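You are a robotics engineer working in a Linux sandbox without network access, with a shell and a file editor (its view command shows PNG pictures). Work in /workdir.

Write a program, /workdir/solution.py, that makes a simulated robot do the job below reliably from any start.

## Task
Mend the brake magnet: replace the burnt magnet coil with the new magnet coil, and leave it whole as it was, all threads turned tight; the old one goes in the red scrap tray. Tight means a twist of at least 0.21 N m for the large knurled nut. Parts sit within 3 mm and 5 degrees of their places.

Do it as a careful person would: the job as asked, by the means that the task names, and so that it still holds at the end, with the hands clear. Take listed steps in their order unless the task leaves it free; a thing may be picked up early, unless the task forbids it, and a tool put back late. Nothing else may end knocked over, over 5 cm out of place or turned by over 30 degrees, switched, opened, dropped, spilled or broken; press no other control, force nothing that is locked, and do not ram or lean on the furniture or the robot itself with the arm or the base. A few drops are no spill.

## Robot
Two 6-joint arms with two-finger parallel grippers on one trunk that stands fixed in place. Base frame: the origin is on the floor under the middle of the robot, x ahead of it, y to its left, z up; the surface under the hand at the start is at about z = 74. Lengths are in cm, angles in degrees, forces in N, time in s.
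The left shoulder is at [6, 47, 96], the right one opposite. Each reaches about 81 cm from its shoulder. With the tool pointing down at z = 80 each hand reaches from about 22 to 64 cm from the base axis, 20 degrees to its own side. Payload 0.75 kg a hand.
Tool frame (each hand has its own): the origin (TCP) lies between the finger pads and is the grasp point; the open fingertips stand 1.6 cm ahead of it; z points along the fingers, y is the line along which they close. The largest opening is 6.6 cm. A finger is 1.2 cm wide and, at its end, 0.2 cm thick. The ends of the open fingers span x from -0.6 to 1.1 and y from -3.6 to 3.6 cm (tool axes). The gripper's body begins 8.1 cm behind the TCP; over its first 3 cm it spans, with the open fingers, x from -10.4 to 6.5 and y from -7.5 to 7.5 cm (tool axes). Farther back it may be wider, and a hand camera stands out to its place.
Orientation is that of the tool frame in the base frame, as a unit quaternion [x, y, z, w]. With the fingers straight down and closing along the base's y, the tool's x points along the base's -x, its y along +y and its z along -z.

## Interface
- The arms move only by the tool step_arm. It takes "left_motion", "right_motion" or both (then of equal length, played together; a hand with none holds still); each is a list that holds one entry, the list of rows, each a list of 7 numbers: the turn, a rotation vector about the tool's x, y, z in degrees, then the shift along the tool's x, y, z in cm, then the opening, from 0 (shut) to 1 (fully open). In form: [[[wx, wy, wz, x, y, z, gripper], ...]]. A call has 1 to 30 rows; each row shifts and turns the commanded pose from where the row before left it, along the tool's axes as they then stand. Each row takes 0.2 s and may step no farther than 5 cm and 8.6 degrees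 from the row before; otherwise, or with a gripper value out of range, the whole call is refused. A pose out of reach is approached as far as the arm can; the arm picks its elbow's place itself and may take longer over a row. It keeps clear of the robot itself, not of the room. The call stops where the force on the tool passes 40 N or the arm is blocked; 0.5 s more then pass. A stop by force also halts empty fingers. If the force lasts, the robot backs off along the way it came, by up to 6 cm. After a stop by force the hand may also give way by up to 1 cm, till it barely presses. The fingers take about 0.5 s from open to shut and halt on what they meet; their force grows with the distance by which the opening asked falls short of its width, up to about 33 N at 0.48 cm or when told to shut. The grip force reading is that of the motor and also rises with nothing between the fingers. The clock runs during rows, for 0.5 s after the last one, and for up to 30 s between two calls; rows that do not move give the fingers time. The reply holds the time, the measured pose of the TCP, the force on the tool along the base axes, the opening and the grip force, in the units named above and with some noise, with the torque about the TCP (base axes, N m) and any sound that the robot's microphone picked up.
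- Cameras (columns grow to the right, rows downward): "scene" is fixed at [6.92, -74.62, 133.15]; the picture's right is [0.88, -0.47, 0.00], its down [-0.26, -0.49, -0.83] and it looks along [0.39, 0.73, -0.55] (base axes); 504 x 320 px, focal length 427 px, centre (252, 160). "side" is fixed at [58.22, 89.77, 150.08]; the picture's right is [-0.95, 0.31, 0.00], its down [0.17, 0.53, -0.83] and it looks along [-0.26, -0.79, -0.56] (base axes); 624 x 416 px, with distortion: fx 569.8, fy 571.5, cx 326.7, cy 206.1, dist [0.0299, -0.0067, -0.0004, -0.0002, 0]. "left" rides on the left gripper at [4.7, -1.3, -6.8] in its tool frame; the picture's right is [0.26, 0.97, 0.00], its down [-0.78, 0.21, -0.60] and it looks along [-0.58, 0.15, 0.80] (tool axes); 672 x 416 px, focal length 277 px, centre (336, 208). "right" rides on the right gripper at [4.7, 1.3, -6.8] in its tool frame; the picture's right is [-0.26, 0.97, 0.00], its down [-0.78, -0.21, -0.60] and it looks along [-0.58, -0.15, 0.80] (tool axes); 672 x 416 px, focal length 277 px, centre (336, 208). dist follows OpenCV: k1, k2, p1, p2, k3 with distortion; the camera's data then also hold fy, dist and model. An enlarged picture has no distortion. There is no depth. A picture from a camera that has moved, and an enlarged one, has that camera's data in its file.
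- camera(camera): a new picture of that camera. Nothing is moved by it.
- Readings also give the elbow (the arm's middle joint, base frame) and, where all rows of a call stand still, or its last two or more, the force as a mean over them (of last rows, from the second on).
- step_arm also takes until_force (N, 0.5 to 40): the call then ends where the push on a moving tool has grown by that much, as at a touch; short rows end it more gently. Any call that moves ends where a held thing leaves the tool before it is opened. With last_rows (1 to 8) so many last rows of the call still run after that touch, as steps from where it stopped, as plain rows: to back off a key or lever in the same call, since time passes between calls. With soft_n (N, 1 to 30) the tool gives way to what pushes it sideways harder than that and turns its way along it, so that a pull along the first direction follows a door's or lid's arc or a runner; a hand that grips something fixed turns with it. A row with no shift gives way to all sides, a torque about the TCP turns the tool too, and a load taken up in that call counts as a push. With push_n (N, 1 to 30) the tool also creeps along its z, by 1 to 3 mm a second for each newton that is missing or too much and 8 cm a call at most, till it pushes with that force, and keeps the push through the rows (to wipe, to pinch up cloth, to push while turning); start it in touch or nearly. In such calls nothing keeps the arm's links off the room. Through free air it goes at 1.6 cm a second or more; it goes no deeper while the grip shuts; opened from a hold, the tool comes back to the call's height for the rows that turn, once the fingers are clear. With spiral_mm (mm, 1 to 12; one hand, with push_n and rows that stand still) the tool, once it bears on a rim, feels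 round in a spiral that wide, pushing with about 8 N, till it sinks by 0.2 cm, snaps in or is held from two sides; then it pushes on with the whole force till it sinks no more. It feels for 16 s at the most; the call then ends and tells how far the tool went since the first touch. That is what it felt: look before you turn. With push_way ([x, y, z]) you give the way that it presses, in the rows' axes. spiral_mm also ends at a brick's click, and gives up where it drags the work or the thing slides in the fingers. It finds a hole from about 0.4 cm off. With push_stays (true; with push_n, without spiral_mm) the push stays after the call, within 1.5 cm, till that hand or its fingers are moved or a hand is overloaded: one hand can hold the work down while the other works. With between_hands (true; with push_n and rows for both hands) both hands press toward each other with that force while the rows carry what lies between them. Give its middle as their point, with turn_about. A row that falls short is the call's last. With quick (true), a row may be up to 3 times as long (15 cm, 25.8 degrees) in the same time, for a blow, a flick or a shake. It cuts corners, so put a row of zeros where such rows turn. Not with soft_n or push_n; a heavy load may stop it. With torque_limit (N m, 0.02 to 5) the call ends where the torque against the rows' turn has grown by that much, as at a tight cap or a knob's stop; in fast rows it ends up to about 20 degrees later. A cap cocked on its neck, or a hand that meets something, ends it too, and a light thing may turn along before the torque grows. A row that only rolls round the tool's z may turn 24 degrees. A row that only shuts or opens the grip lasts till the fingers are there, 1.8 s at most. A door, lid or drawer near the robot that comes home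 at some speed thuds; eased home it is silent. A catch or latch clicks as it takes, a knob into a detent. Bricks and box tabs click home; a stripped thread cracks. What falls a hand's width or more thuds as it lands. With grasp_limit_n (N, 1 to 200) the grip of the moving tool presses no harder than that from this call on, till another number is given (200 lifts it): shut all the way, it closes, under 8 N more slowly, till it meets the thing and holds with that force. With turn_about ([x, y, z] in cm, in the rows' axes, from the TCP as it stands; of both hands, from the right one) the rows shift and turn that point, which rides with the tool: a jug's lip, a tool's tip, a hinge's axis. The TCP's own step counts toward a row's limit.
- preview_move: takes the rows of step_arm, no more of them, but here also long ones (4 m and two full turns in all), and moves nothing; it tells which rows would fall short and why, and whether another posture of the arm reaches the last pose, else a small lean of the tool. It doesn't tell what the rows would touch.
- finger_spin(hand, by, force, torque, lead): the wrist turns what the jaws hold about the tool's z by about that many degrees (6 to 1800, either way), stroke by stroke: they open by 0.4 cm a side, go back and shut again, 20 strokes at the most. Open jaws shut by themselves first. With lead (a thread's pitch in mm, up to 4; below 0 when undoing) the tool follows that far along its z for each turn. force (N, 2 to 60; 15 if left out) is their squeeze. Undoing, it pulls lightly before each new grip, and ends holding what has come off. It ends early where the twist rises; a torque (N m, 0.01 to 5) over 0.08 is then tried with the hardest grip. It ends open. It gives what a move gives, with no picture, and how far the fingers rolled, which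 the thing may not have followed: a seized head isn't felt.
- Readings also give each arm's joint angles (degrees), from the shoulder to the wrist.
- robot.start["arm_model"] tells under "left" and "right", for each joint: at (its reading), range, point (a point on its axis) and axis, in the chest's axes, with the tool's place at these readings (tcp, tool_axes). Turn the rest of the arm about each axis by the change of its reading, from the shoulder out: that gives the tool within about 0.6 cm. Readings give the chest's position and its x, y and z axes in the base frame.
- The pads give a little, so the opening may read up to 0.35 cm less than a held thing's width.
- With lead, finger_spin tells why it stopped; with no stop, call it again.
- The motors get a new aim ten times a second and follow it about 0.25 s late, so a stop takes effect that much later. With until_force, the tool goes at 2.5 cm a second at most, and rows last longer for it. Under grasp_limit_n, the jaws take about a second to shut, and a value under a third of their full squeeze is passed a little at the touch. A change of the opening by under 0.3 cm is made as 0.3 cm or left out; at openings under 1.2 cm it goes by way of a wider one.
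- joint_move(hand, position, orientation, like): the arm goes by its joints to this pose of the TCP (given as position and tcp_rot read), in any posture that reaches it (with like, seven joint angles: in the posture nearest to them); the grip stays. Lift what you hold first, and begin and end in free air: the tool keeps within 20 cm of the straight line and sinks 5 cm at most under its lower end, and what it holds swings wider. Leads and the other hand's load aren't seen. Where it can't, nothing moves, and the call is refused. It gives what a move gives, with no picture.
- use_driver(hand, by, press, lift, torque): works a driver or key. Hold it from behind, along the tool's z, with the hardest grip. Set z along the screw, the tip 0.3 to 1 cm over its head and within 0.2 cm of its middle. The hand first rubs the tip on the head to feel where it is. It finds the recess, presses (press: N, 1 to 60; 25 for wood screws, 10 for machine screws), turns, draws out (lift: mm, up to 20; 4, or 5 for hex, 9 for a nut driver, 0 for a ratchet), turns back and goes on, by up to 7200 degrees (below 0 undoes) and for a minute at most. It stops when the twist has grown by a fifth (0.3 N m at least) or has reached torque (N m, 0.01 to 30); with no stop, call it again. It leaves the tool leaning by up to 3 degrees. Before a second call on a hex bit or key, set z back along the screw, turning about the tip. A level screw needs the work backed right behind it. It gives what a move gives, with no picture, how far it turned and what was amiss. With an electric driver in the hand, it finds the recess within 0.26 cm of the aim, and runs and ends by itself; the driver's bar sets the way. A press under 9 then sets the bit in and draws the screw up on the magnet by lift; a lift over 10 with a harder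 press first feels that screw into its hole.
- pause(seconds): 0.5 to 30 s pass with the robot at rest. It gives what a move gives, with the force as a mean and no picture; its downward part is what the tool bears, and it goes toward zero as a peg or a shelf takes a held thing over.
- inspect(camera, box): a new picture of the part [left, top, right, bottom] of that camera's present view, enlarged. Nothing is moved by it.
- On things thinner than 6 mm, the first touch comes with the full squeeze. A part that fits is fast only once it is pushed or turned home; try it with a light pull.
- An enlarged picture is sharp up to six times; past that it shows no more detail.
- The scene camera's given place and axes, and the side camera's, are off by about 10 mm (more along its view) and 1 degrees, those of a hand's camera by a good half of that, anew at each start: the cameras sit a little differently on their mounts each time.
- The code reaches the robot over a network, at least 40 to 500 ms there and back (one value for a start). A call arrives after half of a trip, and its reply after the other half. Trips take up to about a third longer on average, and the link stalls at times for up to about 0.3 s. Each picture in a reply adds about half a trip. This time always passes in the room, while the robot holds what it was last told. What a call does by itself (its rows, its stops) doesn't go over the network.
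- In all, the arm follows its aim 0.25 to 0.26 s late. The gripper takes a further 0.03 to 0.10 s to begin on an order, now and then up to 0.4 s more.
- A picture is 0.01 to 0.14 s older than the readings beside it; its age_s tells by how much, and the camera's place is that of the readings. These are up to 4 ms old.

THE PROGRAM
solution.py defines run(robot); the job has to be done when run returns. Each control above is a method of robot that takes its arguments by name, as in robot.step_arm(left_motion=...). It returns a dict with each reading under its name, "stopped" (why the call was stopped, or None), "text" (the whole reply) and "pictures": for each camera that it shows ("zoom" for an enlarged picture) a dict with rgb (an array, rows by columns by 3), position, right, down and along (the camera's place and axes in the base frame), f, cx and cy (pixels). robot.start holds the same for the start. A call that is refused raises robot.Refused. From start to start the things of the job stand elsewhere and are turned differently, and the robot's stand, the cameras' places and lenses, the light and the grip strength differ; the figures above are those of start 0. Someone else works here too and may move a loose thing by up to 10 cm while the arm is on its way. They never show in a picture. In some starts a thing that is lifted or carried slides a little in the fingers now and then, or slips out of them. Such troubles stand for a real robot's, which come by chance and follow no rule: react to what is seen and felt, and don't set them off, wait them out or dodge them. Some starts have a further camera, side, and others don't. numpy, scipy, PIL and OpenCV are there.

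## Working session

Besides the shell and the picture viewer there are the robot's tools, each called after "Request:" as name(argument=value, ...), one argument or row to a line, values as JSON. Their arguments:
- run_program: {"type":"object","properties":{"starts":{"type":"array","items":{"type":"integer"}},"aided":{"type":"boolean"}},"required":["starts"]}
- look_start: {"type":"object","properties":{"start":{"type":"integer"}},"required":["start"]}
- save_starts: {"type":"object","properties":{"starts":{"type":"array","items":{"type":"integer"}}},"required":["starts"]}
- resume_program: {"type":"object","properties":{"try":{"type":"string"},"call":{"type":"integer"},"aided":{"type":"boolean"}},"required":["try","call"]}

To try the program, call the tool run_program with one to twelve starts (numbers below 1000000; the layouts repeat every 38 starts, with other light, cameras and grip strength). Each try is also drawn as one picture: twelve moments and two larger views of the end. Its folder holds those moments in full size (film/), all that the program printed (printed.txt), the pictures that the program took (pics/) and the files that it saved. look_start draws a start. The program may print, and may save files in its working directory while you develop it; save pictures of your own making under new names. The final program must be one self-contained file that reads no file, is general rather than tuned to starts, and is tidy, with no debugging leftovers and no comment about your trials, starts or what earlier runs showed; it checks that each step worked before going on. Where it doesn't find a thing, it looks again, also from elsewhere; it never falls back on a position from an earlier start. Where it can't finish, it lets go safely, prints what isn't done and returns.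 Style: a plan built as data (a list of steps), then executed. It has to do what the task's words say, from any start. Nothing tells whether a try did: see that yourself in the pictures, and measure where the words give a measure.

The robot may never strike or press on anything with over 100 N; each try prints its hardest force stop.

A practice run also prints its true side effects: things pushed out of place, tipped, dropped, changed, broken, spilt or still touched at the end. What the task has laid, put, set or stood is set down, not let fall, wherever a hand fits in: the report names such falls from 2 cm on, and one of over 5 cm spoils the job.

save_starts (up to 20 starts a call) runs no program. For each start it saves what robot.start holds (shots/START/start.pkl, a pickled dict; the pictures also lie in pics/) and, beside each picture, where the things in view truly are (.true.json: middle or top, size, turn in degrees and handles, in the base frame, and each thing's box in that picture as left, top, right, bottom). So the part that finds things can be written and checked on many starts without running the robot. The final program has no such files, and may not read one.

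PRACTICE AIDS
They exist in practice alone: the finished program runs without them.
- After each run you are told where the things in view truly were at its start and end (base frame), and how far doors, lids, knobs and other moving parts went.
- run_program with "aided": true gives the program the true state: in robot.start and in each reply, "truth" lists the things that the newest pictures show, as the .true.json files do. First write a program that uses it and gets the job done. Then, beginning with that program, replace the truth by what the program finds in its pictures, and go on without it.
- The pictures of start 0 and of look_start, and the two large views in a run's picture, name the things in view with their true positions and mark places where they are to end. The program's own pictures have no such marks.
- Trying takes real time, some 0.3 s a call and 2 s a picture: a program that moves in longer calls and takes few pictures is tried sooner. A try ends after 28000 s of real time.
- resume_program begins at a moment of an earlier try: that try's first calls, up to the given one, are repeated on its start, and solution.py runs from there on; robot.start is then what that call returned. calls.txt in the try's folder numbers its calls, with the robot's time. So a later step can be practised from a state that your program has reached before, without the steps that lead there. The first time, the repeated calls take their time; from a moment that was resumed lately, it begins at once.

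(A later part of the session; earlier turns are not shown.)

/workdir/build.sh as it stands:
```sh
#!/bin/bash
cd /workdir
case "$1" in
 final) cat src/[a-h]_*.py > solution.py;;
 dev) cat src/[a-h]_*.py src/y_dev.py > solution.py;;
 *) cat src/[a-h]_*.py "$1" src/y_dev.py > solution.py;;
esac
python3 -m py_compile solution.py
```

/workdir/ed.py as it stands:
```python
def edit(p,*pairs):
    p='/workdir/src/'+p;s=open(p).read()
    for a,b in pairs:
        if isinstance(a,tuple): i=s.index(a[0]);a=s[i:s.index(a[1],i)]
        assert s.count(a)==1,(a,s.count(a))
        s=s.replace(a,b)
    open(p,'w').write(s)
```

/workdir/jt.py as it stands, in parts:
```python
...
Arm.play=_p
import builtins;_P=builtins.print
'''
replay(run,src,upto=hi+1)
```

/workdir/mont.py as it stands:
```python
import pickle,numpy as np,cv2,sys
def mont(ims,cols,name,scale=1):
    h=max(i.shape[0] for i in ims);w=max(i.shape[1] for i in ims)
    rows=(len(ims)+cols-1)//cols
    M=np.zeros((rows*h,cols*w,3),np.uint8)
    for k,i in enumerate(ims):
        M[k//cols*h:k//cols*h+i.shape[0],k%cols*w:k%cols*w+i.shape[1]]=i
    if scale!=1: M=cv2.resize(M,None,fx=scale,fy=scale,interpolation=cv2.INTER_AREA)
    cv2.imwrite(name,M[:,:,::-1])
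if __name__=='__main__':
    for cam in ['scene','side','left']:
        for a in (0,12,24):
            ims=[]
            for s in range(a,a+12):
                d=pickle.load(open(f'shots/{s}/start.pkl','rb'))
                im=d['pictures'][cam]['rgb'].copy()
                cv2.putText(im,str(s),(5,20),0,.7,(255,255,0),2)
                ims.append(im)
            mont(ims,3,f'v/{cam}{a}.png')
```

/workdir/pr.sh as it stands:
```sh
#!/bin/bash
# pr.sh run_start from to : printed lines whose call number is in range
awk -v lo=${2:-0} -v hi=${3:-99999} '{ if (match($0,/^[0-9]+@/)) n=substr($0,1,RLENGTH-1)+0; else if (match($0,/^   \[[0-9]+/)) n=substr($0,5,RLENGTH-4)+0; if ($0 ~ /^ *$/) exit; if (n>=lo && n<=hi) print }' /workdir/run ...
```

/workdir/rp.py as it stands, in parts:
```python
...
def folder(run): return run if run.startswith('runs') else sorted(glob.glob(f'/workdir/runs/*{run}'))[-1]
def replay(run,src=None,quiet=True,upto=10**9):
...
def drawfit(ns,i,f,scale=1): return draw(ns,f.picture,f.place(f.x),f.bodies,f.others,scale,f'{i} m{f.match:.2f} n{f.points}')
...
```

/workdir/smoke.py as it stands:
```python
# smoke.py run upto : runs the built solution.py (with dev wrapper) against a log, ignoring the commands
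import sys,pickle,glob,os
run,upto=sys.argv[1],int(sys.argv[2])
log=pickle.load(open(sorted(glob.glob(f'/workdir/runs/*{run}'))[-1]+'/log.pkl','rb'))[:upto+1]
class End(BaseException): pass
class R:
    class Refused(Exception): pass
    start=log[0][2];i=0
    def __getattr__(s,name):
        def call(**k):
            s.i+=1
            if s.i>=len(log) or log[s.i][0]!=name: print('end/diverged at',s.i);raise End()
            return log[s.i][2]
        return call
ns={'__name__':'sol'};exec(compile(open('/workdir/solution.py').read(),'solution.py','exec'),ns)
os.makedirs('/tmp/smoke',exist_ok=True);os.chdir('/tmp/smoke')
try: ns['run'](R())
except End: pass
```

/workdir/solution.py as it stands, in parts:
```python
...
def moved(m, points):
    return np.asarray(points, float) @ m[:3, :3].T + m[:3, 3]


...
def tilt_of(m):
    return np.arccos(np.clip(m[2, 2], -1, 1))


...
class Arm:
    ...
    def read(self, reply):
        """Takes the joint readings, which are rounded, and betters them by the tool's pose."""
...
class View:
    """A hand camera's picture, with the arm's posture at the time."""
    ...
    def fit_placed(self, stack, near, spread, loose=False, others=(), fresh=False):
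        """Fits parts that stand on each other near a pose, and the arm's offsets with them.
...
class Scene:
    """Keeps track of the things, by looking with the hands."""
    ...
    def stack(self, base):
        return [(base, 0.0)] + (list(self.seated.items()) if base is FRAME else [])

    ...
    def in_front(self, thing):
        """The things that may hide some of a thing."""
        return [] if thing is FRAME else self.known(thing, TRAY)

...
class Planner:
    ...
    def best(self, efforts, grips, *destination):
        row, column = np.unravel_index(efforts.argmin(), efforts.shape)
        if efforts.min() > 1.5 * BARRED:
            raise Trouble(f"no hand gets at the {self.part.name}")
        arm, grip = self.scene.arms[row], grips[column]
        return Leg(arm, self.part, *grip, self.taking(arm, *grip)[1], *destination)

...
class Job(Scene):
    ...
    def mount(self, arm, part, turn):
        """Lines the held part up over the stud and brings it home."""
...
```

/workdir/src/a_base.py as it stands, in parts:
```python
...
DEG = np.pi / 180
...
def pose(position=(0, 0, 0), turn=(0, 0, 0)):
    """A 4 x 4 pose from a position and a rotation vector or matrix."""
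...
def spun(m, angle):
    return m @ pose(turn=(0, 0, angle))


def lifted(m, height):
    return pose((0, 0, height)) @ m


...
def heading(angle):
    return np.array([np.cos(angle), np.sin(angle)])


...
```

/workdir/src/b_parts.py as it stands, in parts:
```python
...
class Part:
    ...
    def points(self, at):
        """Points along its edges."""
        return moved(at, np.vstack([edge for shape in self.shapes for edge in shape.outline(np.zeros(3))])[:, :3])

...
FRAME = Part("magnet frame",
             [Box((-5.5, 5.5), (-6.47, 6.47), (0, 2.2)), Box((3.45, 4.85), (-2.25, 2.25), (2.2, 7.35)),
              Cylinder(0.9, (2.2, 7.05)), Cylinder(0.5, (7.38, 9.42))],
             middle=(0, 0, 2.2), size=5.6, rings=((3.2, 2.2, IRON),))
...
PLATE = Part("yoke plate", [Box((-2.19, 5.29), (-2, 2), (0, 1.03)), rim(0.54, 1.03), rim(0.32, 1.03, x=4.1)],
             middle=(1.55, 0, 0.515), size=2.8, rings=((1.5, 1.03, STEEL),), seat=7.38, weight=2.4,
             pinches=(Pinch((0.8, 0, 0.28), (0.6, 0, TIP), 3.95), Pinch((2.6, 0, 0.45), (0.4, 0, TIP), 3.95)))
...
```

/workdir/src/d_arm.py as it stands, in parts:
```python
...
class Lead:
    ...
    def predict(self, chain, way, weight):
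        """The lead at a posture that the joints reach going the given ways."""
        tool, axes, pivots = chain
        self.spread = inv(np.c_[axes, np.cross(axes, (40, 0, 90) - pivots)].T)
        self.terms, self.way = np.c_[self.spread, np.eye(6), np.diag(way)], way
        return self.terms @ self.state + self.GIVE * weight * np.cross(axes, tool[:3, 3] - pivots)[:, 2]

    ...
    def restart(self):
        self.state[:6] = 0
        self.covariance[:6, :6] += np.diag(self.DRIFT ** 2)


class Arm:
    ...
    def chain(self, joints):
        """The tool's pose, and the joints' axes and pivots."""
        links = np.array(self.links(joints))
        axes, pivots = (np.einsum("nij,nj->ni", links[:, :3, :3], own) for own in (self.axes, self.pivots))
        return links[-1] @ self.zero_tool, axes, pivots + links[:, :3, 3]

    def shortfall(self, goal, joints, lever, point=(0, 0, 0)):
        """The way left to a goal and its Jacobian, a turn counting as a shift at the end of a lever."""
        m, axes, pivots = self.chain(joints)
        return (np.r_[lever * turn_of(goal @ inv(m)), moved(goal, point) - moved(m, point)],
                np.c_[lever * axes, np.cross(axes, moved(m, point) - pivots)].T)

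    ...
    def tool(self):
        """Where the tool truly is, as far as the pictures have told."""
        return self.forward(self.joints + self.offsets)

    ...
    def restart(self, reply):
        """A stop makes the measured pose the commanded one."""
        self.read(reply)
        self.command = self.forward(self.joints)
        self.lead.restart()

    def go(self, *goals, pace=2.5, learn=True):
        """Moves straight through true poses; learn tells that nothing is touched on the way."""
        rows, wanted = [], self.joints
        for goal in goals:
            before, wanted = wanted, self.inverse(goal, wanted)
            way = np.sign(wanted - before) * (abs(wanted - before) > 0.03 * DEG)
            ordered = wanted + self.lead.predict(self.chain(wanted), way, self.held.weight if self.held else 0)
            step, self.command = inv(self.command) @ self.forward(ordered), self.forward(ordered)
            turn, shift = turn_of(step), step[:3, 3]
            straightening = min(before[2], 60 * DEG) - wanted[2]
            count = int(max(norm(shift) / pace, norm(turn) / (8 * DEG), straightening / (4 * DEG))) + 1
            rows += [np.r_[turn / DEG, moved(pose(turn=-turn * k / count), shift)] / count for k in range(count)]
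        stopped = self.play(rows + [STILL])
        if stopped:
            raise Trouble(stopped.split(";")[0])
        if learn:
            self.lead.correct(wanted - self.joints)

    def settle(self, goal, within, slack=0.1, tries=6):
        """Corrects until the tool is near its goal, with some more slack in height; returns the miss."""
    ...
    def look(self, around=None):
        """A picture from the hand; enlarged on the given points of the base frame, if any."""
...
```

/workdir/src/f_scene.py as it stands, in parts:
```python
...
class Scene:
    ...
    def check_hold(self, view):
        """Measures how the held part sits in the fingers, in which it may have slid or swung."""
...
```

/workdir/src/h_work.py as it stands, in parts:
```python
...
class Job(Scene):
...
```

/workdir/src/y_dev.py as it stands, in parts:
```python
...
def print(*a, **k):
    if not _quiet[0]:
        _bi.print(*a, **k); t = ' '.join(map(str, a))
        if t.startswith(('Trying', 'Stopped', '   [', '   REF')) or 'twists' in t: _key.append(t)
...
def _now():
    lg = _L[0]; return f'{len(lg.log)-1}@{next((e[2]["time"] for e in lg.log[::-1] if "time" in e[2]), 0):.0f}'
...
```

```bash
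cd /workdir && cp -r src src_027 && ls exp && python3 - <<'E'
from ed import edit
edit('d_arm.py',
 ('''    def go(self, *goals, pace=2.5, learn=True):
        """Moves straight through true poses; learn tells that nothing is touched on the way."""
        rows, wanted = [], self.joints
''','''    def go(self, *goals, pace=2.5, learn=True, press=0.0):
        """Moves straight through true poses, bearing down by press; learn tells that nothing is touched."""
        rows, wanted, weight = [], self.joints, (self.held.weight if self.held else 0) - press
'''),
 ('self.lead.predict(self.chain(wanted), way, self.held.weight if self.held else 0)','self.lead.predict(self.chain(wanted), way, weight)'))
E
cat > exp/x28.py <<'E'

RESUME = ('027_start11', 170)
_lower = Job.lower
def _exp(self, arm, goal, within, wriggle=(0.12, 0.22, 0.32)):
    if arm.held is not PLATE or not wriggle: return _lower(self, arm, goal, within, wriggle)
    top = lifted(goal, 0.35)
    rel = lambda: (inv(self.at[FRAME]) @ arm.tool @ arm.hold)[:3, 3]
    for method in ('press', 'spiral'):
        for off in ((0.3, 0), (-0.3, 0), (0, 0.3), (0, -0.3), (0.2, -0.2)):
            g = pose(self.at[FRAME][:3, :3] @ (*off, 0)) @ top
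            arm.go(lifted(g, 1.2), pace=1, learn=False); arm.go(lifted(g, 0.8)); arm.settle(lifted(g, 0.35), 0.1, tries=3)
            short = lambda: self.shortfall(arm, lifted(g, -0.7) @ arm.hold)
            track = [rel()]
            if method == 'press':
                arm.go(lifted(g, -0.9), pace=0.6, learn=False); track.append(rel())
                for radius in (0.12, 0.24, 0.36):
                    if short() > 0.35:
                        at = lifted(g, short() - 0.7) @ arm.hold
                        arm.go(*(pose((*radius * heading(a), 0)) @ spun(at, 10 * DEG * radius * np.sin(1.5 * a)) @ inv(arm.hold) for a in np.arange(16) * np.pi / 4), learn=False, press=6)
                        track.append(rel())
            else:
                way = (arm.tool[:3, :3].T @ (0, 0, -1)).tolist()
                r = arm.robot.step_arm(left_motion=[[[0] * 7] * 2], push_n=8, spiral_mm=5, push_way=way)
                arm.restart(r); track.append(rel())
            print(_now(), method, off, 'IN' if short() < 0.35 else 'out', *track, arm.opening)
            arm.go(lifted(arm.tool, 0.5), lifted(top, 1.2), pace=1, learn=False)
        self.check_hold(arm.look(PLATE.points(arm.tool @ arm.hold)))
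    raise SystemError
Job.lower = _exp
E
./build.sh exp/x28.py && python3 smoke.py 027_start11 170 | tail -3
```

```text
e15.py
e16.py
e19.py
e20.py
e21.py
e22.py
170@332 settle 0.05 miss [ 0.03  0.02  0.09]
end/diverged at 2
                                                                                                                                                                                                                                                                                                                                                                                                                                                                                                                                                                                                                        
```

Request:
resume_program(
  try="027_start11",
  call=170,
  aided=true,
)

```text
start 11: the program ran to its end; ended at 562 s after 80 calls; force stops 0; side effects: bm yoke is still touched; picture: runs/028_start11/film.png
truly, at the start (base frame, cm): brake magnet frame middle [46.3, 4.2, 78.7], turned -39.0 degrees; new magnet coil middle [52.3, -13.1, 76.5], turned -135.0 degrees; yoke plate middle [47.3, 5.4, 81.8], turned -39.0 degrees; large knurled nut middle [46.3, 4.2, 83.4], turned -39.0 degrees; burnt magnet coil middle [46.3, 4.2, 78.7], turned -39.0 degrees; scrap top [49.5, 27.0, 74.4], turned -90.0 degrees; red scrap tray middle [49.5, 27.0, 75.5], turned -90.0 degrees
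truly, at the end (base frame, cm): brake magnet frame middle [46.3, 4.2, 78.7], turned -39.0 degrees; new magnet coil middle [46.3, 4.2, 78.7], turned -143.0 degrees; yoke plate middle [47.6, 5.8, 85.7], turned -38.0 degrees; large knurled nut middle [38.7, 45.1, 75.0], turned 146.0 degrees; burnt magnet coil middle [50.0, 26.9, 76.9], turned 5.0 degrees; scrap top [49.5, 27.0, 74.4], turned -90.0 degrees; red scrap tray middle [49.5, 27.0, 75.5], turned -90.0 degrees; leaflet middle [71.7, -4.7, 87.3], turned -92.0 degrees
 ]
   [227 step_arm t=488.1] stopped in row 2 (left hand): it sank and bears again, or is held from two sides; the comm ['the left tool went since the first touch: [-0.02, -0.02, -0.14]']
227@488 spiral (-0.3, 0) IN [-0.31  0.07  9.46] [-0.41 -0.12  7.39] 3.96
   [234 step_arm t=512.9]  ['the left tool went since the first touch: [-0.39, 0.64, -0.24]']
234@513 spiral (0, 0.3) out [ 0.01  0.27  9.97] [ 0.25  0.7   9.31] 3.96
240@520 settle 0.1 miss [-0.22  0.   -0.14]
   [241 step_arm t=538.2]  ['the left tool went since the first touch: [-0.23, 0.39, -0.21]']
241@538 spiral (0, -0.3) out [-0.16 -0.13  9.72] [ 0.07  0.08  9.21] 3.96
247@546 settle 0.1 miss [ 0.12  0.22 -0.09]
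   [248 step_arm t=559.7] stopped in row 2 (left hand): it sank and bears again, or is held from two sides; the comm ['the left tool went since the first touch: [-0.84, -0.63, -1.95]']
248@560 spiral (0.2, -0.2) IN [ 0.43 -0.15  9.77] [-0.51 -0.08  7.26] 3.96
250@562 check_hold [-0.13  0.03  1.94] lean -6.9 rel [ 0.15 -0.1  11.23] tilt 0.6 yaw 0.3 T[47.6, 5.8, 85.7] -38.0 1
                                                                                                                                                                                                                                                                                                                                                                                                                                                                                                                                                                                                                        
   [220 step_arm t=471.7]  ['the left tool went since the first touch: [-0.71, 0.2, -0.02]']
   [227 step_arm t=488.1] stopped in row 2 (left hand): it sank and bears again, or is held from two sides; the comm ['the left tool went since the first touch: [-0.02, -0.02, -0.14]']
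   [234 step_arm t=512.9]  ['the left tool went since the first touch: [-0.39, 0.64, -0.24]']
   [241 step_arm t=538.2]  ['the left tool went since the first touch: [-0.23, 0.39, -0.21]']
   [248 step_arm t=559.7] stopped in row 2 (left hand): it sank and bears again, or is held from two sides; the comm ['the left tool went since the first touch: [-0.84, -0.63, -1.95]']
CRASH ^^^^^^^^^^^^^^^^^^
  File "solution.py", line 1560, in g
    try: r = f(*a, **k)
             ~^^^^^^^^^
  File "solution.py", line 1517, in _exp
    raise SystemError
SystemError
```

```bash
cd /workdir && grep -E "@[0-9]+ (press|spiral)" runs/028_start11/printed.txt
```

```text
179@381 press (0.3, 0) out [ 0.34 -0.04  9.7 ] [ 0.3  -0.12  9.55] [ 0.3  -0.01  9.55] [ 0.28 -0.01  9.54] [ 0.19 -0.15  9.56] 3.96
186@389 press (-0.3, 0) IN [-0.31 -0.18 10.22] [-0.38  0.02  8.54] 3.96
196@410 press (0, 0.3) out [-0.01  0.12 10.19] [ 0.04  0.15  9.53] [ 0.03  0.24  9.54] [-0.02  0.12  9.53] [-0.04  0.07  9.53] 3.96
206@430 press (0, -0.3) out [ 0.02 -0.14  9.6 ] [-0.03 -0.67  9.57] [ 0.   -0.45  9.56] [-0.01 -0.48  9.56] [ 0.01 -0.45  9.57] 3.96
215@449 press (0.2, -0.2) out [ 0.19 -0.26  9.99] [ 0.18 -0.32  9.55] [ 0.22 -0.23  9.54] [ 0.23 -0.16  9.54] [ 0.28 -0.41  9.56] 3.96
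220@472 spiral (0.3, 0) out [  0.26   0.07  10.  ] [-0.02  0.53  9.52] 3.96
227@488 spiral (-0.3, 0) IN [-0.31  0.07  9.46] [-0.41 -0.12  7.39] 3.96
234@513 spiral (0, 0.3) out [ 0.01  0.27  9.97] [ 0.25  0.7   9.31] 3.96
241@538 spiral (0, -0.3) out [-0.16 -0.13  9.72] [ 0.07  0.08  9.21] 3.96
248@560 spiral (0.2, -0.2) IN [ 0.43 -0.15  9.77] [-0.51 -0.08  7.26] 3.96
```

```bash
cd /workdir && ./pr.sh 027_start11 150 170 170; cat rp.py | head -60; timeout 500 python3 rp.py 027_start11 160 182 >/dev/null 2>&1; ls -la v/a.png
```

```text
151@299 confirm magnet frame r True m0.47/0.47/416 [ 45.85   4.4   74.  ] y51.3 t0 T[46.3, 4.2, 78.7] -39.0 0
151@299 check_seat m0.68/0.68/206 [ 0.06  0.03  0.1 ] [ 0.08  0.72  0.  ] T[46.3, 4.2, 78.7] -143.0 0
Done: fit the new coil
151@299 next_leg ===== yoke plate > magnet frame left pinch 0 lean -7 turn 0 efforts 0.5 4.4 tilt 0 
154@307 confirm yoke plate l True m0.84/0.84/190 [ 50.5   44.32  74.52] y179.3 t0 T[50.5, 46.0, 74.5] 90.0 0
156@309 confirm yoke plate l True m0.77/0.77/138 [ 50.46  44.37  74.52] y179.5 t0 T[50.5, 46.0, 74.5] 90.0 0
162@321 check_hold [-0.11  0.03  2.  ] lean -7.1 rel [  0.01   5.88  11.57] tilt 0.3 yaw -0.4 T[43.4, 10.8, 86.3] -39.0 1
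162@321 confirm magnet frame l True m0.42/0.42/259 [ 45.02   2.95  74.  ] y49.5 t0 T[46.3, 4.2, 78.7] -39.0 0
165@325 check_hold [-0.15  0.03  2.04] lean -7.3 rel [-0.04  0.07 10.11] tilt 0.4 yaw -0.1 T[47.3, 5.8, 84.9] -40.0 0
165@325 confirm magnet frame l True m0.89/0.89/71 [ 45.14   2.85  74.  ] y50.9 t0 T[46.3, 4.2, 78.7] -39.0 0
170@332 settle 0.05 miss [ 0.03  0.02  0.09]
"""offline replay: ns=replay(run[,src]) runs the run's solution (or src) against its log; ns['LOOKS'] = (index, arm copy, picture); ns['FITS'] = (index, fit)"""
import pickle,glob,copy,sys,numpy as np,cv2
from mont import mont
class End(BaseException): pass
def folder(run): return run if run.startswith('runs') else sorted(glob.glob(f'/workdir/runs/*{run}'))[-1]
def replay(run,src=None,quiet=True,upto=10**9):
    d=folder(run);log=pickle.load(open(d+'/log.pkl','rb'))[:upto+1]
    code=src or open(d+'/solution.py').read()
    code=code.split('# ---------------------------------------------------------------- dev wrapper')[0]
    ns={'__name__':'sol'}
    if quiet: ns['print']=lambda *a,**k:None
    exec(compile(code,'sol','exec'),ns)
    class R:
        class Refused(Exception): pass
        def __init__(s): s.start=log[0][2];s.i=0;s.truth={t['name']:t for t in s.start.get('truth',[])}
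        def __getattr__(s,name):
            def call(**k):
                s.i+=1
                if s.i>=len(log): raise End()
                n,_,r=log[s.i]
                if n!=name: print('diverged at',s.i,n,name);raise End()
                s.truth.update({t['name']:t for t in r.get('truth',[])})
                if 'refused' in r: raise s.Refused(r['refused'])
                return r
            return call
    r=R();ns['LOOKS']=[];ns['FITS']=[];ns['LOG']=log;ns['ROBOT']=r
    look=ns['Arm'].look
    def look2(a,*x,**k):
        p=look(a,*x,**k);ns['LOOKS'].append((r.i,copy.copy(a),p));return p
    ns['Arm'].look=look2
    solve=ns['Fit'].solve
    def solve2(f,*x,**k):
        o=solve(f,*x,**k);f.picture.edge_maps={};ns['FITS'].append((r.i,f));return o
    ns['Fit'].solve=solve2
    try: ns['run'](r)
    except End: pass
    return ns
def draw(ns,p,place,bodies,others=(),scale=1,text='',im=None,col=(0,255,0)):
    if im is None: im=cv2.resize(p.rgb,None,fx=scale,fy=scale,interpolation=cv2.INTER_CUBIC)
    _,px,_=ns['visible_edges'](p,place,bodies,others)
    for u in px: cv2.circle(im,tuple(np.round(((u+.5)*scale-.5)*8).astype(int).tolist()),6,col,-1,cv2.LINE_AA,3)
    cv2.putText(im,text,(4,20),0,.7,(255,255,0),2);return im
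def drawfit(ns,i,f,scale=1): return draw(ns,f.picture,f.place(f.x),f.bodies,f.others,scale,f'{i} m{f.match:.2f} n{f.points}')
if __name__=='__main__':
    a=sys.argv;lo,hi=(int(a[2]),int(a[3])) if len(a)>3 else (1,10**9)
    ns=replay(a[1],upto=hi+1)
    best={}
    for i,f in ns['FITS']:
        if lo<=i<=hi: best.setdefault(i,[]).append(f)
    ims=[]
    for i,fs in best.items():
        im=None;groups={}
        for f in fs:
            k=(id(f.picture),tuple(id(b[0]) for b in f.bodies))
            if k not in groups or f.match>groups[k].match: groups[k]=f
        pics={}
        for f,col in zip(groups.values(),[(0,255,0),(255,0,255),(0,255,255),(255,128,0)]*5): pics[id(f.picture)]=draw(ns,f.picture,f.place(f.x),f.bodies,f.others,1,'',pics.get(id(f.picture)),col)
        for k,im in pics.items():
            cv2.putText(im,f'{i} '+' '.join(f'{f.match:.2f}/{f.points}' for f in groups.values() if id(f.picture)==k),(4,20),0,.7,(255,255,0),2);ims.append(im)
    print(list(best));n=len(ims);cols=2 if n<=4 else 3 if n<=12 else 4
-rw-r--r-- 1 agent agent 1675516 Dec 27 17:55 v/a.png
```

View /workdir/v/a.png

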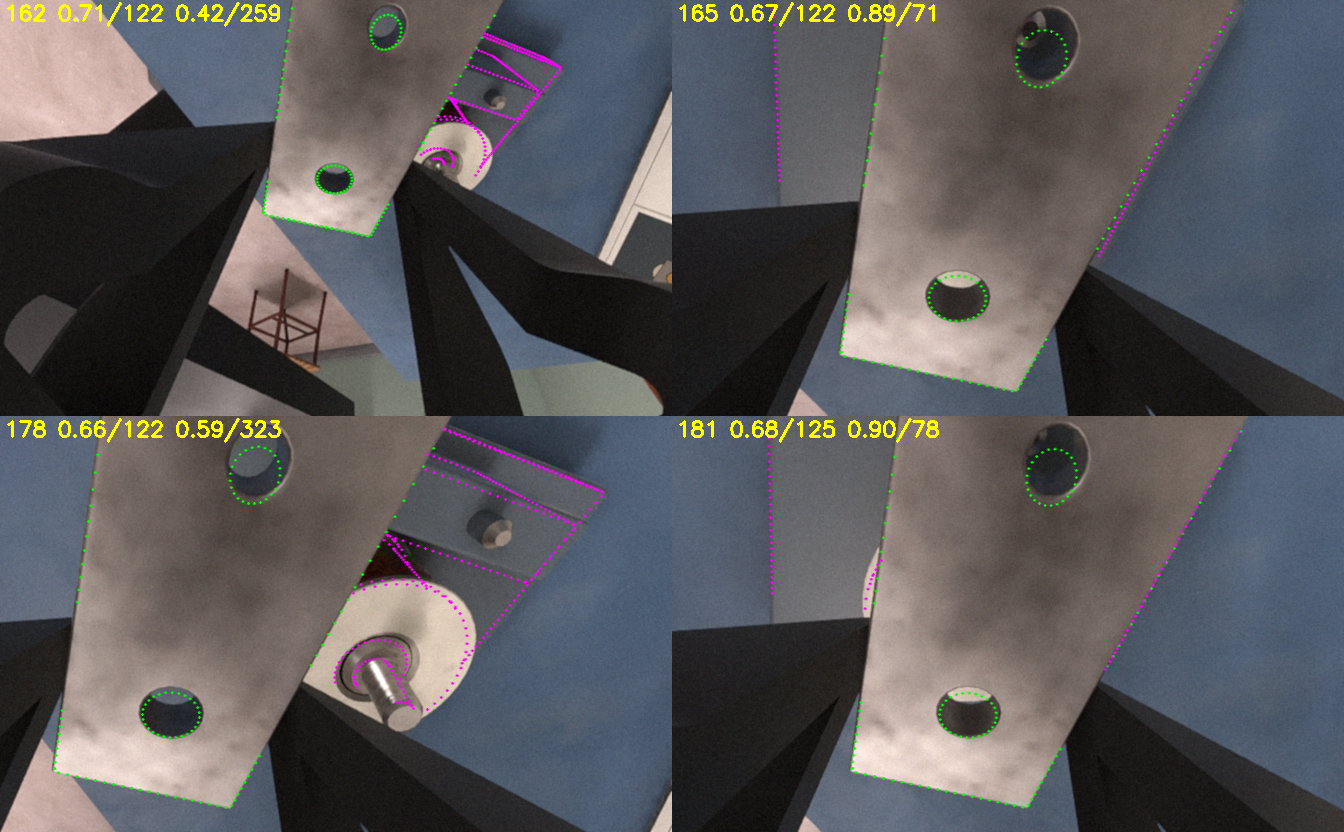

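```bash
cd /workdir && cat src/c_vision.py && cat > t45.py <<'E'
from rp import *
ims=[]
for run,idx in (('027_start11',(156,165,297,309)),('027_start18',(150,160))):
    ns=replay(run,upto=max(idx)+1)
    for i in idx:
        fs=[f for j,f in ns['FITS'] if j==i and len(f.bodies)==1 and f.bodies[0][0] is ns['PLATE'].shapes]
        f=max(fs,key=lambda f:f.match)
        ims.append(drawfit(ns,i,f,1))
mont(ims,3,'v/a.png') if False else cv2.imwrite('v/a.png',np.vstack([np.hstack(ims[:3]),np.hstack(ims[3:])])[...,::-1])
E
timeout 570 python3 t45.py 2>&1 | tail -3
```

```text
# ---------------------------------------------------------------- fitting shapes to a picture

class Picture:
    """A pinhole picture. Poses of things are given in its camera's frame."""

    def __init__(self, data):
        self.rgb, self.f = np.asarray(data["rgb"]), data["f"]
        self.centre = np.array([data["cx"], data["cy"]]) - 0.5
        self.size = np.array(self.rgb.shape[1::-1])
        self.camera = axes_pose(data["position"], [data[k] for k in ("right", "down", "along")])
        self.covered = np.zeros(self.rgb.shape[:2], np.uint8)
        self.log = cv2.GaussianBlur(np.log(self.rgb.astype(np.float32) + 25), (0, 0), 0.9)
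        self.edge_maps = {}

    def project(self, points):
        return points[..., :2] / np.maximum(points[..., 2:], 0.3) * self.f + self.centre

    def shows(self, pixels, margin=4):
        inside = ((pixels > margin) & (pixels < self.size - 1 - margin)).all(-1)
        column, row = np.clip(pixels, 0, self.size - 1).astype(int).T
        return inside & (self.covered[row, column] == 0)

    def cover(self, points):
        hull = cv2.convexHull(self.project(points).round().astype(np.int32))
        cv2.fillConvexPoly(self.covered, hull, 1)

    def colours(self, pixels):
        """log(R/G), log(B/G) and log(G) at some pixels."""
        column, row = np.clip(pixels + 0.5, 0, self.size - 1).astype(int).T
        return np.log(np.exp(self.log[row, column]) - 20) @ np.array([[1, 0, 0], [-1, -1, 1], [0, 1, 0]])

    def edge_map(self, blur):
        """For eight directions, how surely an edge that faces that way passes each pixel."""
        if not self.edge_maps:
            gx, gy = (weighted(cv2.Sobel(self.log, -1, i, 1 - i, scale=1 / 8)) for i in (1, 0))
            xx, xy, yy = (cv2.blur((a * b).sum(2), (3, 3)) for a, b in ((gx, gx), (gx, gy), (gy, gy)))
            maps = []
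            for c, s in heading(np.arange(8) * np.pi / 8).T.tolist():
                across = np.sqrt(np.maximum(c * c * xx + 2 * c * s * xy + s * s * yy, 0))
                along = np.sqrt(np.maximum(xx + yy - across ** 2, 0))
                excess = np.maximum(across - 2 * along, 0)
                maps.append(excess / (excess + 0.012))
            self.edge_maps[0] = np.array(maps)
        if blur not in self.edge_maps:
            self.edge_maps[blur] = np.array([cv2.GaussianBlur(m, (0, 0), blur) for m in self.edge_maps[0]])
        return self.edge_maps[blur]

    def nearest_edges(self, pixels, normals, reach):
        """Offset along each normal to the nearest clear edge, and how clear that edge is."""
        steps = np.arange(-reach - 1, reach + 2)
        profile = 0
        for shift in range(-2, 3):
            start = pixels + shift * normals[:, ::-1] * (-1, 1)
            grid = (start[:, None] + steps[:, None] * normals[:, None]).astype(np.float32)
            profile = profile + cv2.remap(self.log, grid, None, cv2.INTER_LINEAR,
                                          borderMode=cv2.BORDER_REPLICATE) / 5
        slope = norm(weighted((profile[:, 2:] - profile[:, :-2]) / 2), axis=2)
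        before, at, after = slope[:, :-2], slope[:, 1:-1], slope[:, 2:]
        steps = steps[2:-2]
        merit = ((at >= before) & (at > after)) * np.minimum(at, 0.05) * np.exp(-1.4 * (steps / reach) ** 2)
        best = np.arange(len(pixels)), merit.argmax(1)
        fine = (before - after)[best] / np.minimum(2 * (before - 2 * at + after)[best], -1e-9)
        clarity = (merit[best] > 0) * np.clip((at[best] - 0.007) / 0.02, 0, 1)
        return steps[best[1]] + np.clip(fine, -0.5, 0.5), clarity


def weighted(gradient):
    """Colour steps count for more than steps in brightness, which shadows make too."""
    return gradient - 0.42 * gradient.mean(-1, keepdims=True)


def visible_edges(picture, place, bodies, others=()):
    """Edge points in view: (points, pixels, normals).

    bodies are (shapes, pose) in the frame that place takes to the camera's; others are
    (shapes, pose) in the camera's frame and only hide things.
    """
    edges = []
    for shapes, at in bodies:
        eye = inv(place @ at)[:3, 3]
        own = np.vstack([curve for shape in shapes for curve in shape.outline(eye)])
        edges.append(np.c_[moved(at, own[:, :3]), own[:, 3:] @ at[:3, :3].T])
    points, ways = np.hsplit(np.vstack(edges), 2)
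    seen = moved(place, points)
    pixels = picture.project(seen)
    along = picture.project(moved(place, points + 0.01 * ways)) - pixels
    length = norm(along, axis=1)
    keep = (seen[:, 2] > 1) & picture.shows(pixels) & (length * seen[:, 2] > 0.003 * picture.f)
    with np.errstate(all="ignore"):
        for shapes, at in [(shapes, place @ at) for shapes, at in bodies] + list(others):
            start = moved(inv(at), seen)
            for shape in shapes:
                enter, leave = shape.span(start, inv(at)[:3, 3] - start)
                keep &= ~((enter < leave) & (leave > 0) & (enter < 1))
    return points[keep], pixels[keep], along[keep, ::-1] * (-1, 1) / length[keep, None]


class Fit:
    """Fits the pose place(x) of some bodies to a picture, x being normal with a given spread."""

    def __init__(self, picture, place, covariance, bodies, others=()):
        self.picture, self.place, self.bodies, self.others = picture, place, bodies, others
        self.root = np.linalg.cholesky(covariance)
        self.count = len(covariance)
        self.x, self.covariance = np.zeros(self.count), covariance
        self.match, self.points = 0.0, 0  # the share of the edges that were found, and how many were sought

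    def linearise(self, z):
        points, pixels, normals = visible_edges(self.picture, self.place(self.root @ z), self.bodies, self.others)
        nudged = [self.picture.project(moved(self.place(self.root @ (z + step)), points))
                  for step in 1e-3 * np.eye(self.count)]
        return pixels, normals, np.stack([(p - pixels) / 1e-3 for p in nudged], -1)

    def guesses(self):
        """Rough fits, the best first, from an annealed random search: (score, z)."""
        pixels, normals, motion = self.linearise(np.zeros(self.count))
        self.points = len(pixels)
        if len(pixels) < 20:
            return []
        pixels, normals, motion = (a[::len(pixels) // 150 + 1] for a in (pixels, normals, motion))
        facing = np.round(np.arctan2(normals[:, 1], normals[:, 0]) * 8 / np.pi).astype(int) % 8
        flat = motion.reshape(-1, self.count)
        random = np.random.default_rng(0)
        z = random.normal(size=(3000, self.count))
        for blur in (5, 5, 2.5, 2.5, 1, 1):
            at = np.clip(pixels + (z @ flat.T).reshape(len(z), -1, 2) + 0.5, 0, self.picture.size - 1).astype(int)
            score = self.picture.edge_map(blur)[facing, at[..., 1], at[..., 0]].mean(1) - 0.002 * (z * z).sum(1)
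            order = np.argsort(-score)[:30]
            best = list(zip(score[order], z[order]))
            spread = np.linalg.cholesky(inv(flat.T @ flat / len(pixels) / blur ** 2 + 4 * np.eye(self.count)))
            steps = 0.6 * random.normal(size=(900, self.count)) @ spread.T
            z = np.vstack([z[order], np.repeat(z[order], 30, 0) + steps])
        return best

    def refine(self, z):
        for reach in (6, 4, 3, 3):
            pixels, normals, motion = self.linearise(z)
            if len(pixels) < 20:
                return
            slope = np.einsum("nc,nck->nk", normals, motion)
            offset, clarity = self.picture.nearest_edges(pixels, normals, reach)
            step = np.zeros(self.count)
            for width in np.geomspace(reach / 2, 0.8, 5):
                weight = clarity / (1 + ((slope @ step - offset) / width) ** 2) ** 2 / 2
                information = slope.T @ (weight[:, None] * slope) + np.eye(self.count)
                step = np.linalg.solve(information, slope.T @ (weight * offset) - z)
            z = z + step
        match = np.mean(clarity * (abs(slope @ step - offset) < 0.9)) - 0.003 * max(0, z @ z - 20)
        if match > self.match:
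            self.x, self.match, self.points = self.root @ z, match, len(pixels)
            self.covariance = self.root @ inv(information) @ self.root.T

    def solve(self):
        for _, z in self.guesses()[:30:15] + [(0, np.zeros(self.count))]:
            self.refine(z)
        return self
```

View /workdir/v/a.png

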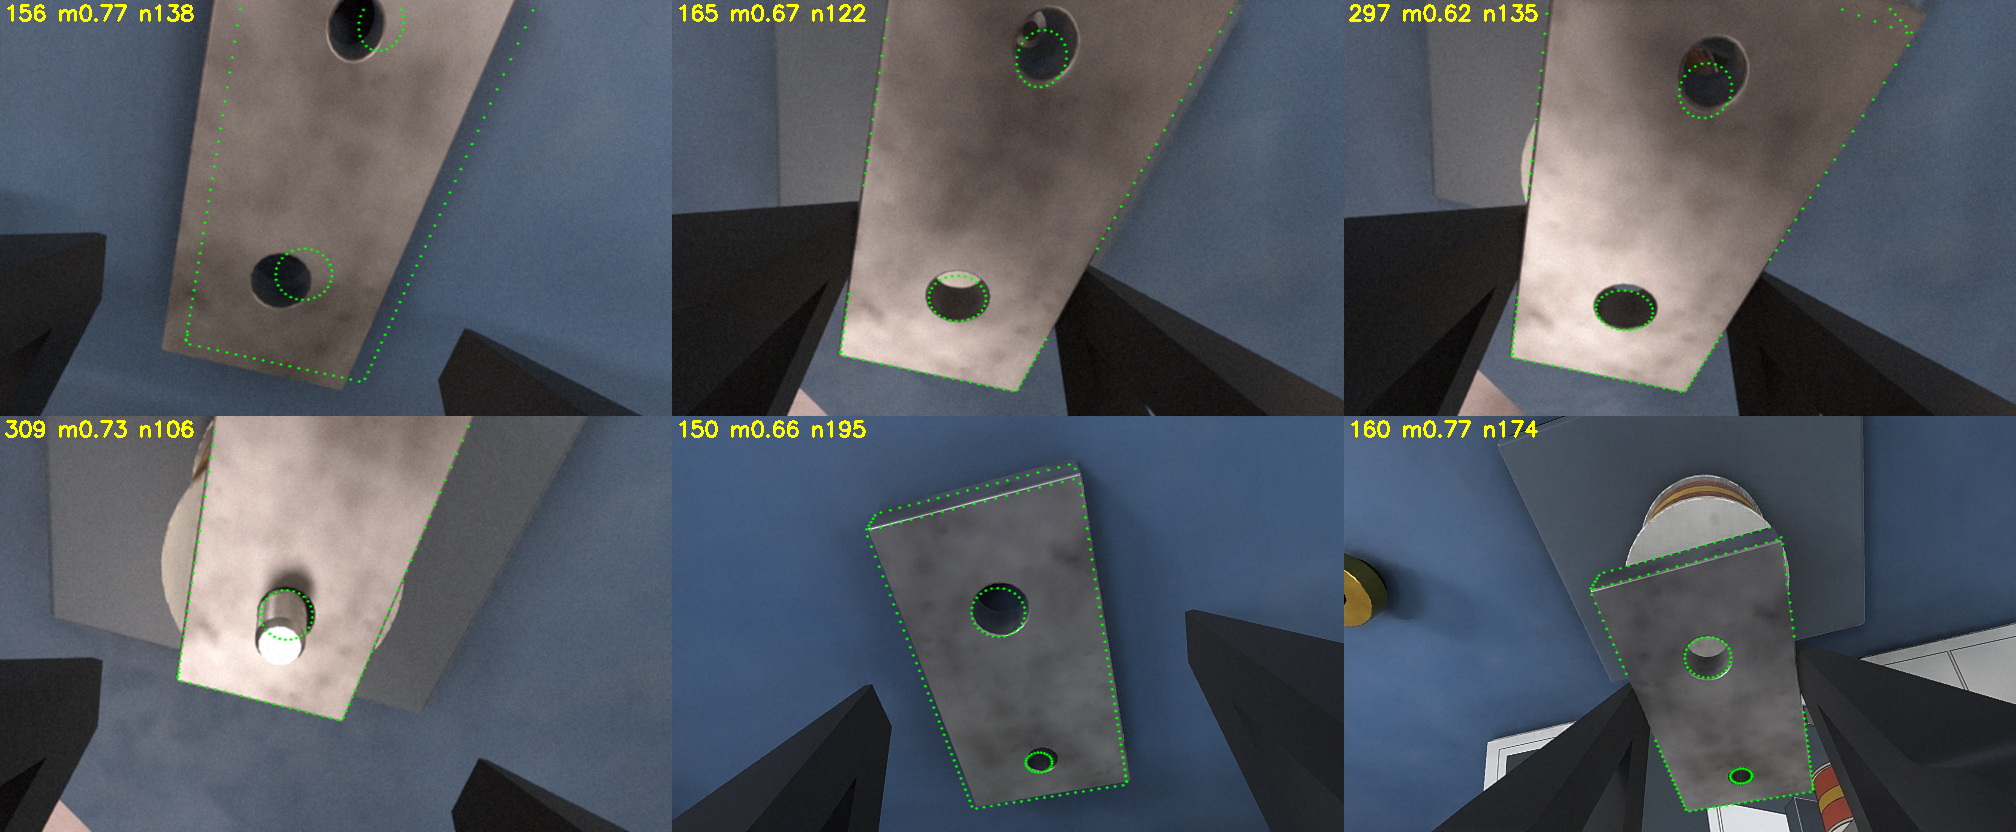

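```bash
cd /workdir && cat > t46.py <<'E'
# refit every FRAME confirm with a looser arm prior; compare match and the stud top in the camera frame
from rp import *
run=sys.argv[1]
np.set_printoptions(precision=2,suppress=True,linewidth=220,sign=' ',floatmode='fixed')
src=open(folder(run)+'/solution.py').read().split('# ---------------------------------------------------------------- dev wrapper')[0]
src+='''
import builtins;_P=builtins.print
_c=Scene.confirm
def _conf(self,view,thing,spread):
    if thing is FRAME and self.bench:
        a=view.arm;keep=a.offsets_covariance;out=[]
        for extra,sp in ((0,spread),(0.3,(max(spread[0],.5),3*DEG)),(1,(1,3*DEG))):
            a.offsets_covariance=keep+np.eye(6)*(extra*DEG)**2
            f=view.fit_placed(self.stack(thing),self.at[thing],sp,False,self.in_front(thing))
            m=a.mount@f.place(f.x);out.append((f.match,f.points,m))
        a.offsets_covariance=keep
        m0=out[0][2]
        _P(a.robot.i,a.name[0],a.held.name[:5] if a.held else '-    ',f'n{out[0][1]} m{out[0][0]:.2f}',*[f'| m{o[0]:.2f} {moved(inv(m0)@o[2],(0,0,9.5))-(0,0,9.5)} t{tilt_of(inv(m0)@o[2])/DEG:.1f}' for o in out[1:]])
    return _c(self,view,thing,spread)
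Scene.confirm=_conf
'''
replay(run,src)
E
(timeout 570 python3 t46.py 027_start11 > v/o1.txt 2>&1 &) ; timeout 570 python3 t46.py 027_start18 > v/o2.txt 2>&1; sleep 45; cat v/o1.txt v/o2.txt
```

```text
18 l -     n555 m0.77 | m0.78 [-0.00  0.00  0.01] t0.0 | m0.78 [-0.00  0.00  0.01] t0.1
20 l -     n501 m0.63 | m0.61 [ 0.00 -0.00 -0.00] t0.0 | m0.61 [ 0.00 -0.00 -0.00] t0.1
63 l -     n501 m0.68 | m0.70 [-0.00 -0.00 -0.03] t0.0 | m0.70 [-0.01 -0.00 -0.03] t0.0
65 l -     n291 m0.65 | m0.65 [-0.00  0.00 -0.00] t0.0 | m0.65 [-0.00  0.00 -0.00] t0.0
82 l -     n610 m0.64 | m0.63 [-0.01 -0.01 -0.02] t0.1 | m0.63 [-0.01 -0.02 -0.02] t0.1
84 l -     n338 m0.51 | m0.52 [ 0.06  0.06  0.12] t0.4 | m0.53 [ 0.07  0.05  0.13] t0.5
133 r new c n311 m0.61 | m0.62 [-0.01 -0.00  0.01] t0.1 | m0.63 [-0.01 -0.00  0.02] t0.1
137 r new c n167 m0.60 | m0.70 [ 0.17  0.02 -0.03] t0.4 | m0.67 [ 0.17  0.02  0.01] t0.8
151 r -     n416 m0.47 | m0.51 [ 0.04  0.01  0.01] t0.3 | m0.52 [ 0.06  0.02  0.03] t0.5
162 l yoke  n259 m0.42 | m0.36 [ 0.10 -0.01 -0.01] t0.2 | m0.46 [ 0.20  0.28  0.45] t0.9
165 l yoke  n71 m0.89 | m0.71 [ 0.06 -0.00 -0.57] t0.8 | m0.85 [ 0.66  0.04 -0.51] t1.4
178 l yoke  n323 m0.59 | m0.60 [-0.00 -0.01 -0.02] t0.1 | m0.60 [-0.01 -0.02 -0.01] t0.1
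181 l yoke  n78 m0.90 | m0.90 [ 0.57  0.02  0.00] t0.1 | m0.91 [-0.62 -0.08  0.01] t0.5
195 l yoke  n304 m0.64 | m0.63 [-0.00 -0.01 -0.01] t0.1 | m0.63 [ 0.00 -0.01 -0.02] t0.1
198 l yoke  n80 m0.85 | m0.90 [-0.25 -0.04 -0.02] t0.2 | m0.92 [ 0.33 -0.12  0.32] t0.3
215 l yoke  n307 m0.64 | m0.67 [ 0.00  0.01  0.03] t0.0 | m0.67 [ 0.00  0.02  0.03] t0.0
218 l yoke  n80 m0.91 | m0.83 [-0.63  0.01  0.01] t0.1 | m0.98 [ 0.14 -0.15  0.03] t0.9
230 l yoke  n328 m0.64 | m0.65 [-0.00 -0.00 -0.00] t0.0 | m0.63 [-0.00 -0.00 -0.01] t0.1
277 l yoke  n268 m0.58 | m0.61 [-0.06 -0.10 -0.14] t0.3 | m0.62 [-0.06 -0.10 -0.14] t0.3
280 l yoke  n29 m0.93 | m0.90 [-0.01 -0.06  0.36] t0.4 | m0.61 [-0.31  0.16 -0.06] t0.2
294 l yoke  n267 m0.64 | m0.66 [-0.00 -0.01 -0.02] t0.1 | m0.67 [-0.00 -0.01 -0.04] t0.3
297 l yoke  n40 m0.73 | m0.82 [-0.24 -0.09  0.36] t0.2 | m0.85 [ 0.49 -0.05  0.24] t0.2
309 l -     n291 m0.61 | m0.62 [-0.00  0.00 -0.00] t0.0 | m0.61 [-0.01 -0.01 -0.02] t0.0
321 l knurl n541 m0.61 | m0.57 [ 0.03 -0.01 -0.02] t0.2 | m0.62 [ 0.00 -0.01 -0.00] t0.3
325 l knurl n304 m0.66 | m0.67 [-0.00  0.00 -0.02] t0.0 | m0.67 [-0.00  0.00 -0.03] t0.0
368 l -     n504 m0.45 | m0.46 [ 0.06 -0.06 -0.24] t0.4 | m0.54 [ 0.13 -0.07 -0.23] t0.9
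18 r -     n806 m0.73 | m0.72 [-0.00 -0.00  0.00] t0.0 | m0.72 [-0.00 -0.00  0.00] t0.0
20 r -     n649 m0.68 | m0.68 [-0.00  0.00 -0.00] t0.0 | m0.68 [-0.00  0.00 -0.00] t0.0
58 r -     n616 m0.77 | m0.77 [ 0.00 -0.00 -0.00] t0.0 | m0.77 [ 0.00 -0.00 -0.00] t0.0
60 r -     n464 m0.77 | m0.77 [-0.00 -0.00 -0.00] t0.0 | m0.80 [-0.00 -0.00 -0.01] t0.1
76 r -     n705 m0.75 | m0.74 [-0.00  0.00  0.00] t0.0 | m0.74 [-0.00  0.00  0.00] t0.0
78 r -     n583 m0.64 | m0.64 [ 0.00 -0.00 -0.00] t0.0 | m0.64 [ 0.01 -0.00 -0.00] t0.0
120 r new c n262 m0.63 | m0.62 [ 0.09  0.06 -0.10] t0.4 | m0.67 [ 0.17  0.12 -0.21] t0.9
123 r new c n215 m0.72 | m0.73 [-0.00 -0.01 -0.01] t0.1 | m0.71 [ 0.00 -0.02 -0.03] t0.4
137 r -     n462 m0.50 | m0.49 [-0.00  0.00 -0.00] t0.0 | m0.49 [ 0.01 -0.00  0.00] t0.0
157 r yoke  n406 m0.66 | m0.66 [-0.00 -0.00  0.01] t0.0 | m0.66 [ 0.00 -0.00  0.01] t0.1
160 r yoke  n234 m0.82 | m0.82 [ 0.00 -0.01 -0.00] t0.0 | m0.84 [ 0.00 -0.01 -0.00] t0.1
172 r -     n501 m0.70 | m0.70 [ 0.00 -0.00 -0.00] t0.0 | m0.70 [ 0.00 -0.00 -0.00] t0.1
183 r knurl n521 m0.75 | m0.74 [ 0.00  0.01 -0.01] t0.0 | m0.74 [-0.00  0.01 -0.01] t0.1
187 r knurl n408 m0.76 | m0.66 [-0.07 -0.00 -0.02] t0.4 | m0.75 [-0.00  0.00  0.00] t0.0
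221 r -     n569 m0.60 | m0.60 [-0.00  0.02 -0.01] t0.1 | m0.60 [-0.00  0.02 -0.02] t0.2
```

```bash
cd /workdir && cat > t47.py <<'E'
# collect plate fits (camera-frame poses) from several runs
from rp import *
out=[]
for run in sys.argv[2:]:
    d=folder(run);src=open(d+'/solution.py').read().split('# ---------------------------------------------------------------- dev wrapper')[0]
    src+='''
_jj=View.judged;KEEP=[]
def _j2(v,f,part,strict=False):
    r=_jj(v,f,part,strict)
    if part is PLATE and f.match>.55: KEEP.append((v.arm.robot.i,f.match,f.place(f.x),f.picture))
    return r
View.judged=_j2
'''
    ns=replay(run,src);best={}
    for i,m,p,pic in ns['KEEP']:
        if i not in best or m>best[i][0]: best[i]=(m,p,pic)
    for i,(m,p,pic) in best.items():
        if pic.f>380: out.append((run,i,m,p,pic.rgb,pic.f,pic.centre,pic.covered))
pickle.dump(out,open(sys.argv[1],'wb'));print(len(out))
E
(timeout 570 python3 t47.py pl1.pkl 027_start11 027_start37 > v/o1.txt 2>&1 &) ; timeout 570 python3 t47.py pl2.pkl 027_start18 027_start35 > v/o2.txt 2>&1; sleep 40; cat v/o1.txt v/o2.txt
```

```text
13
```

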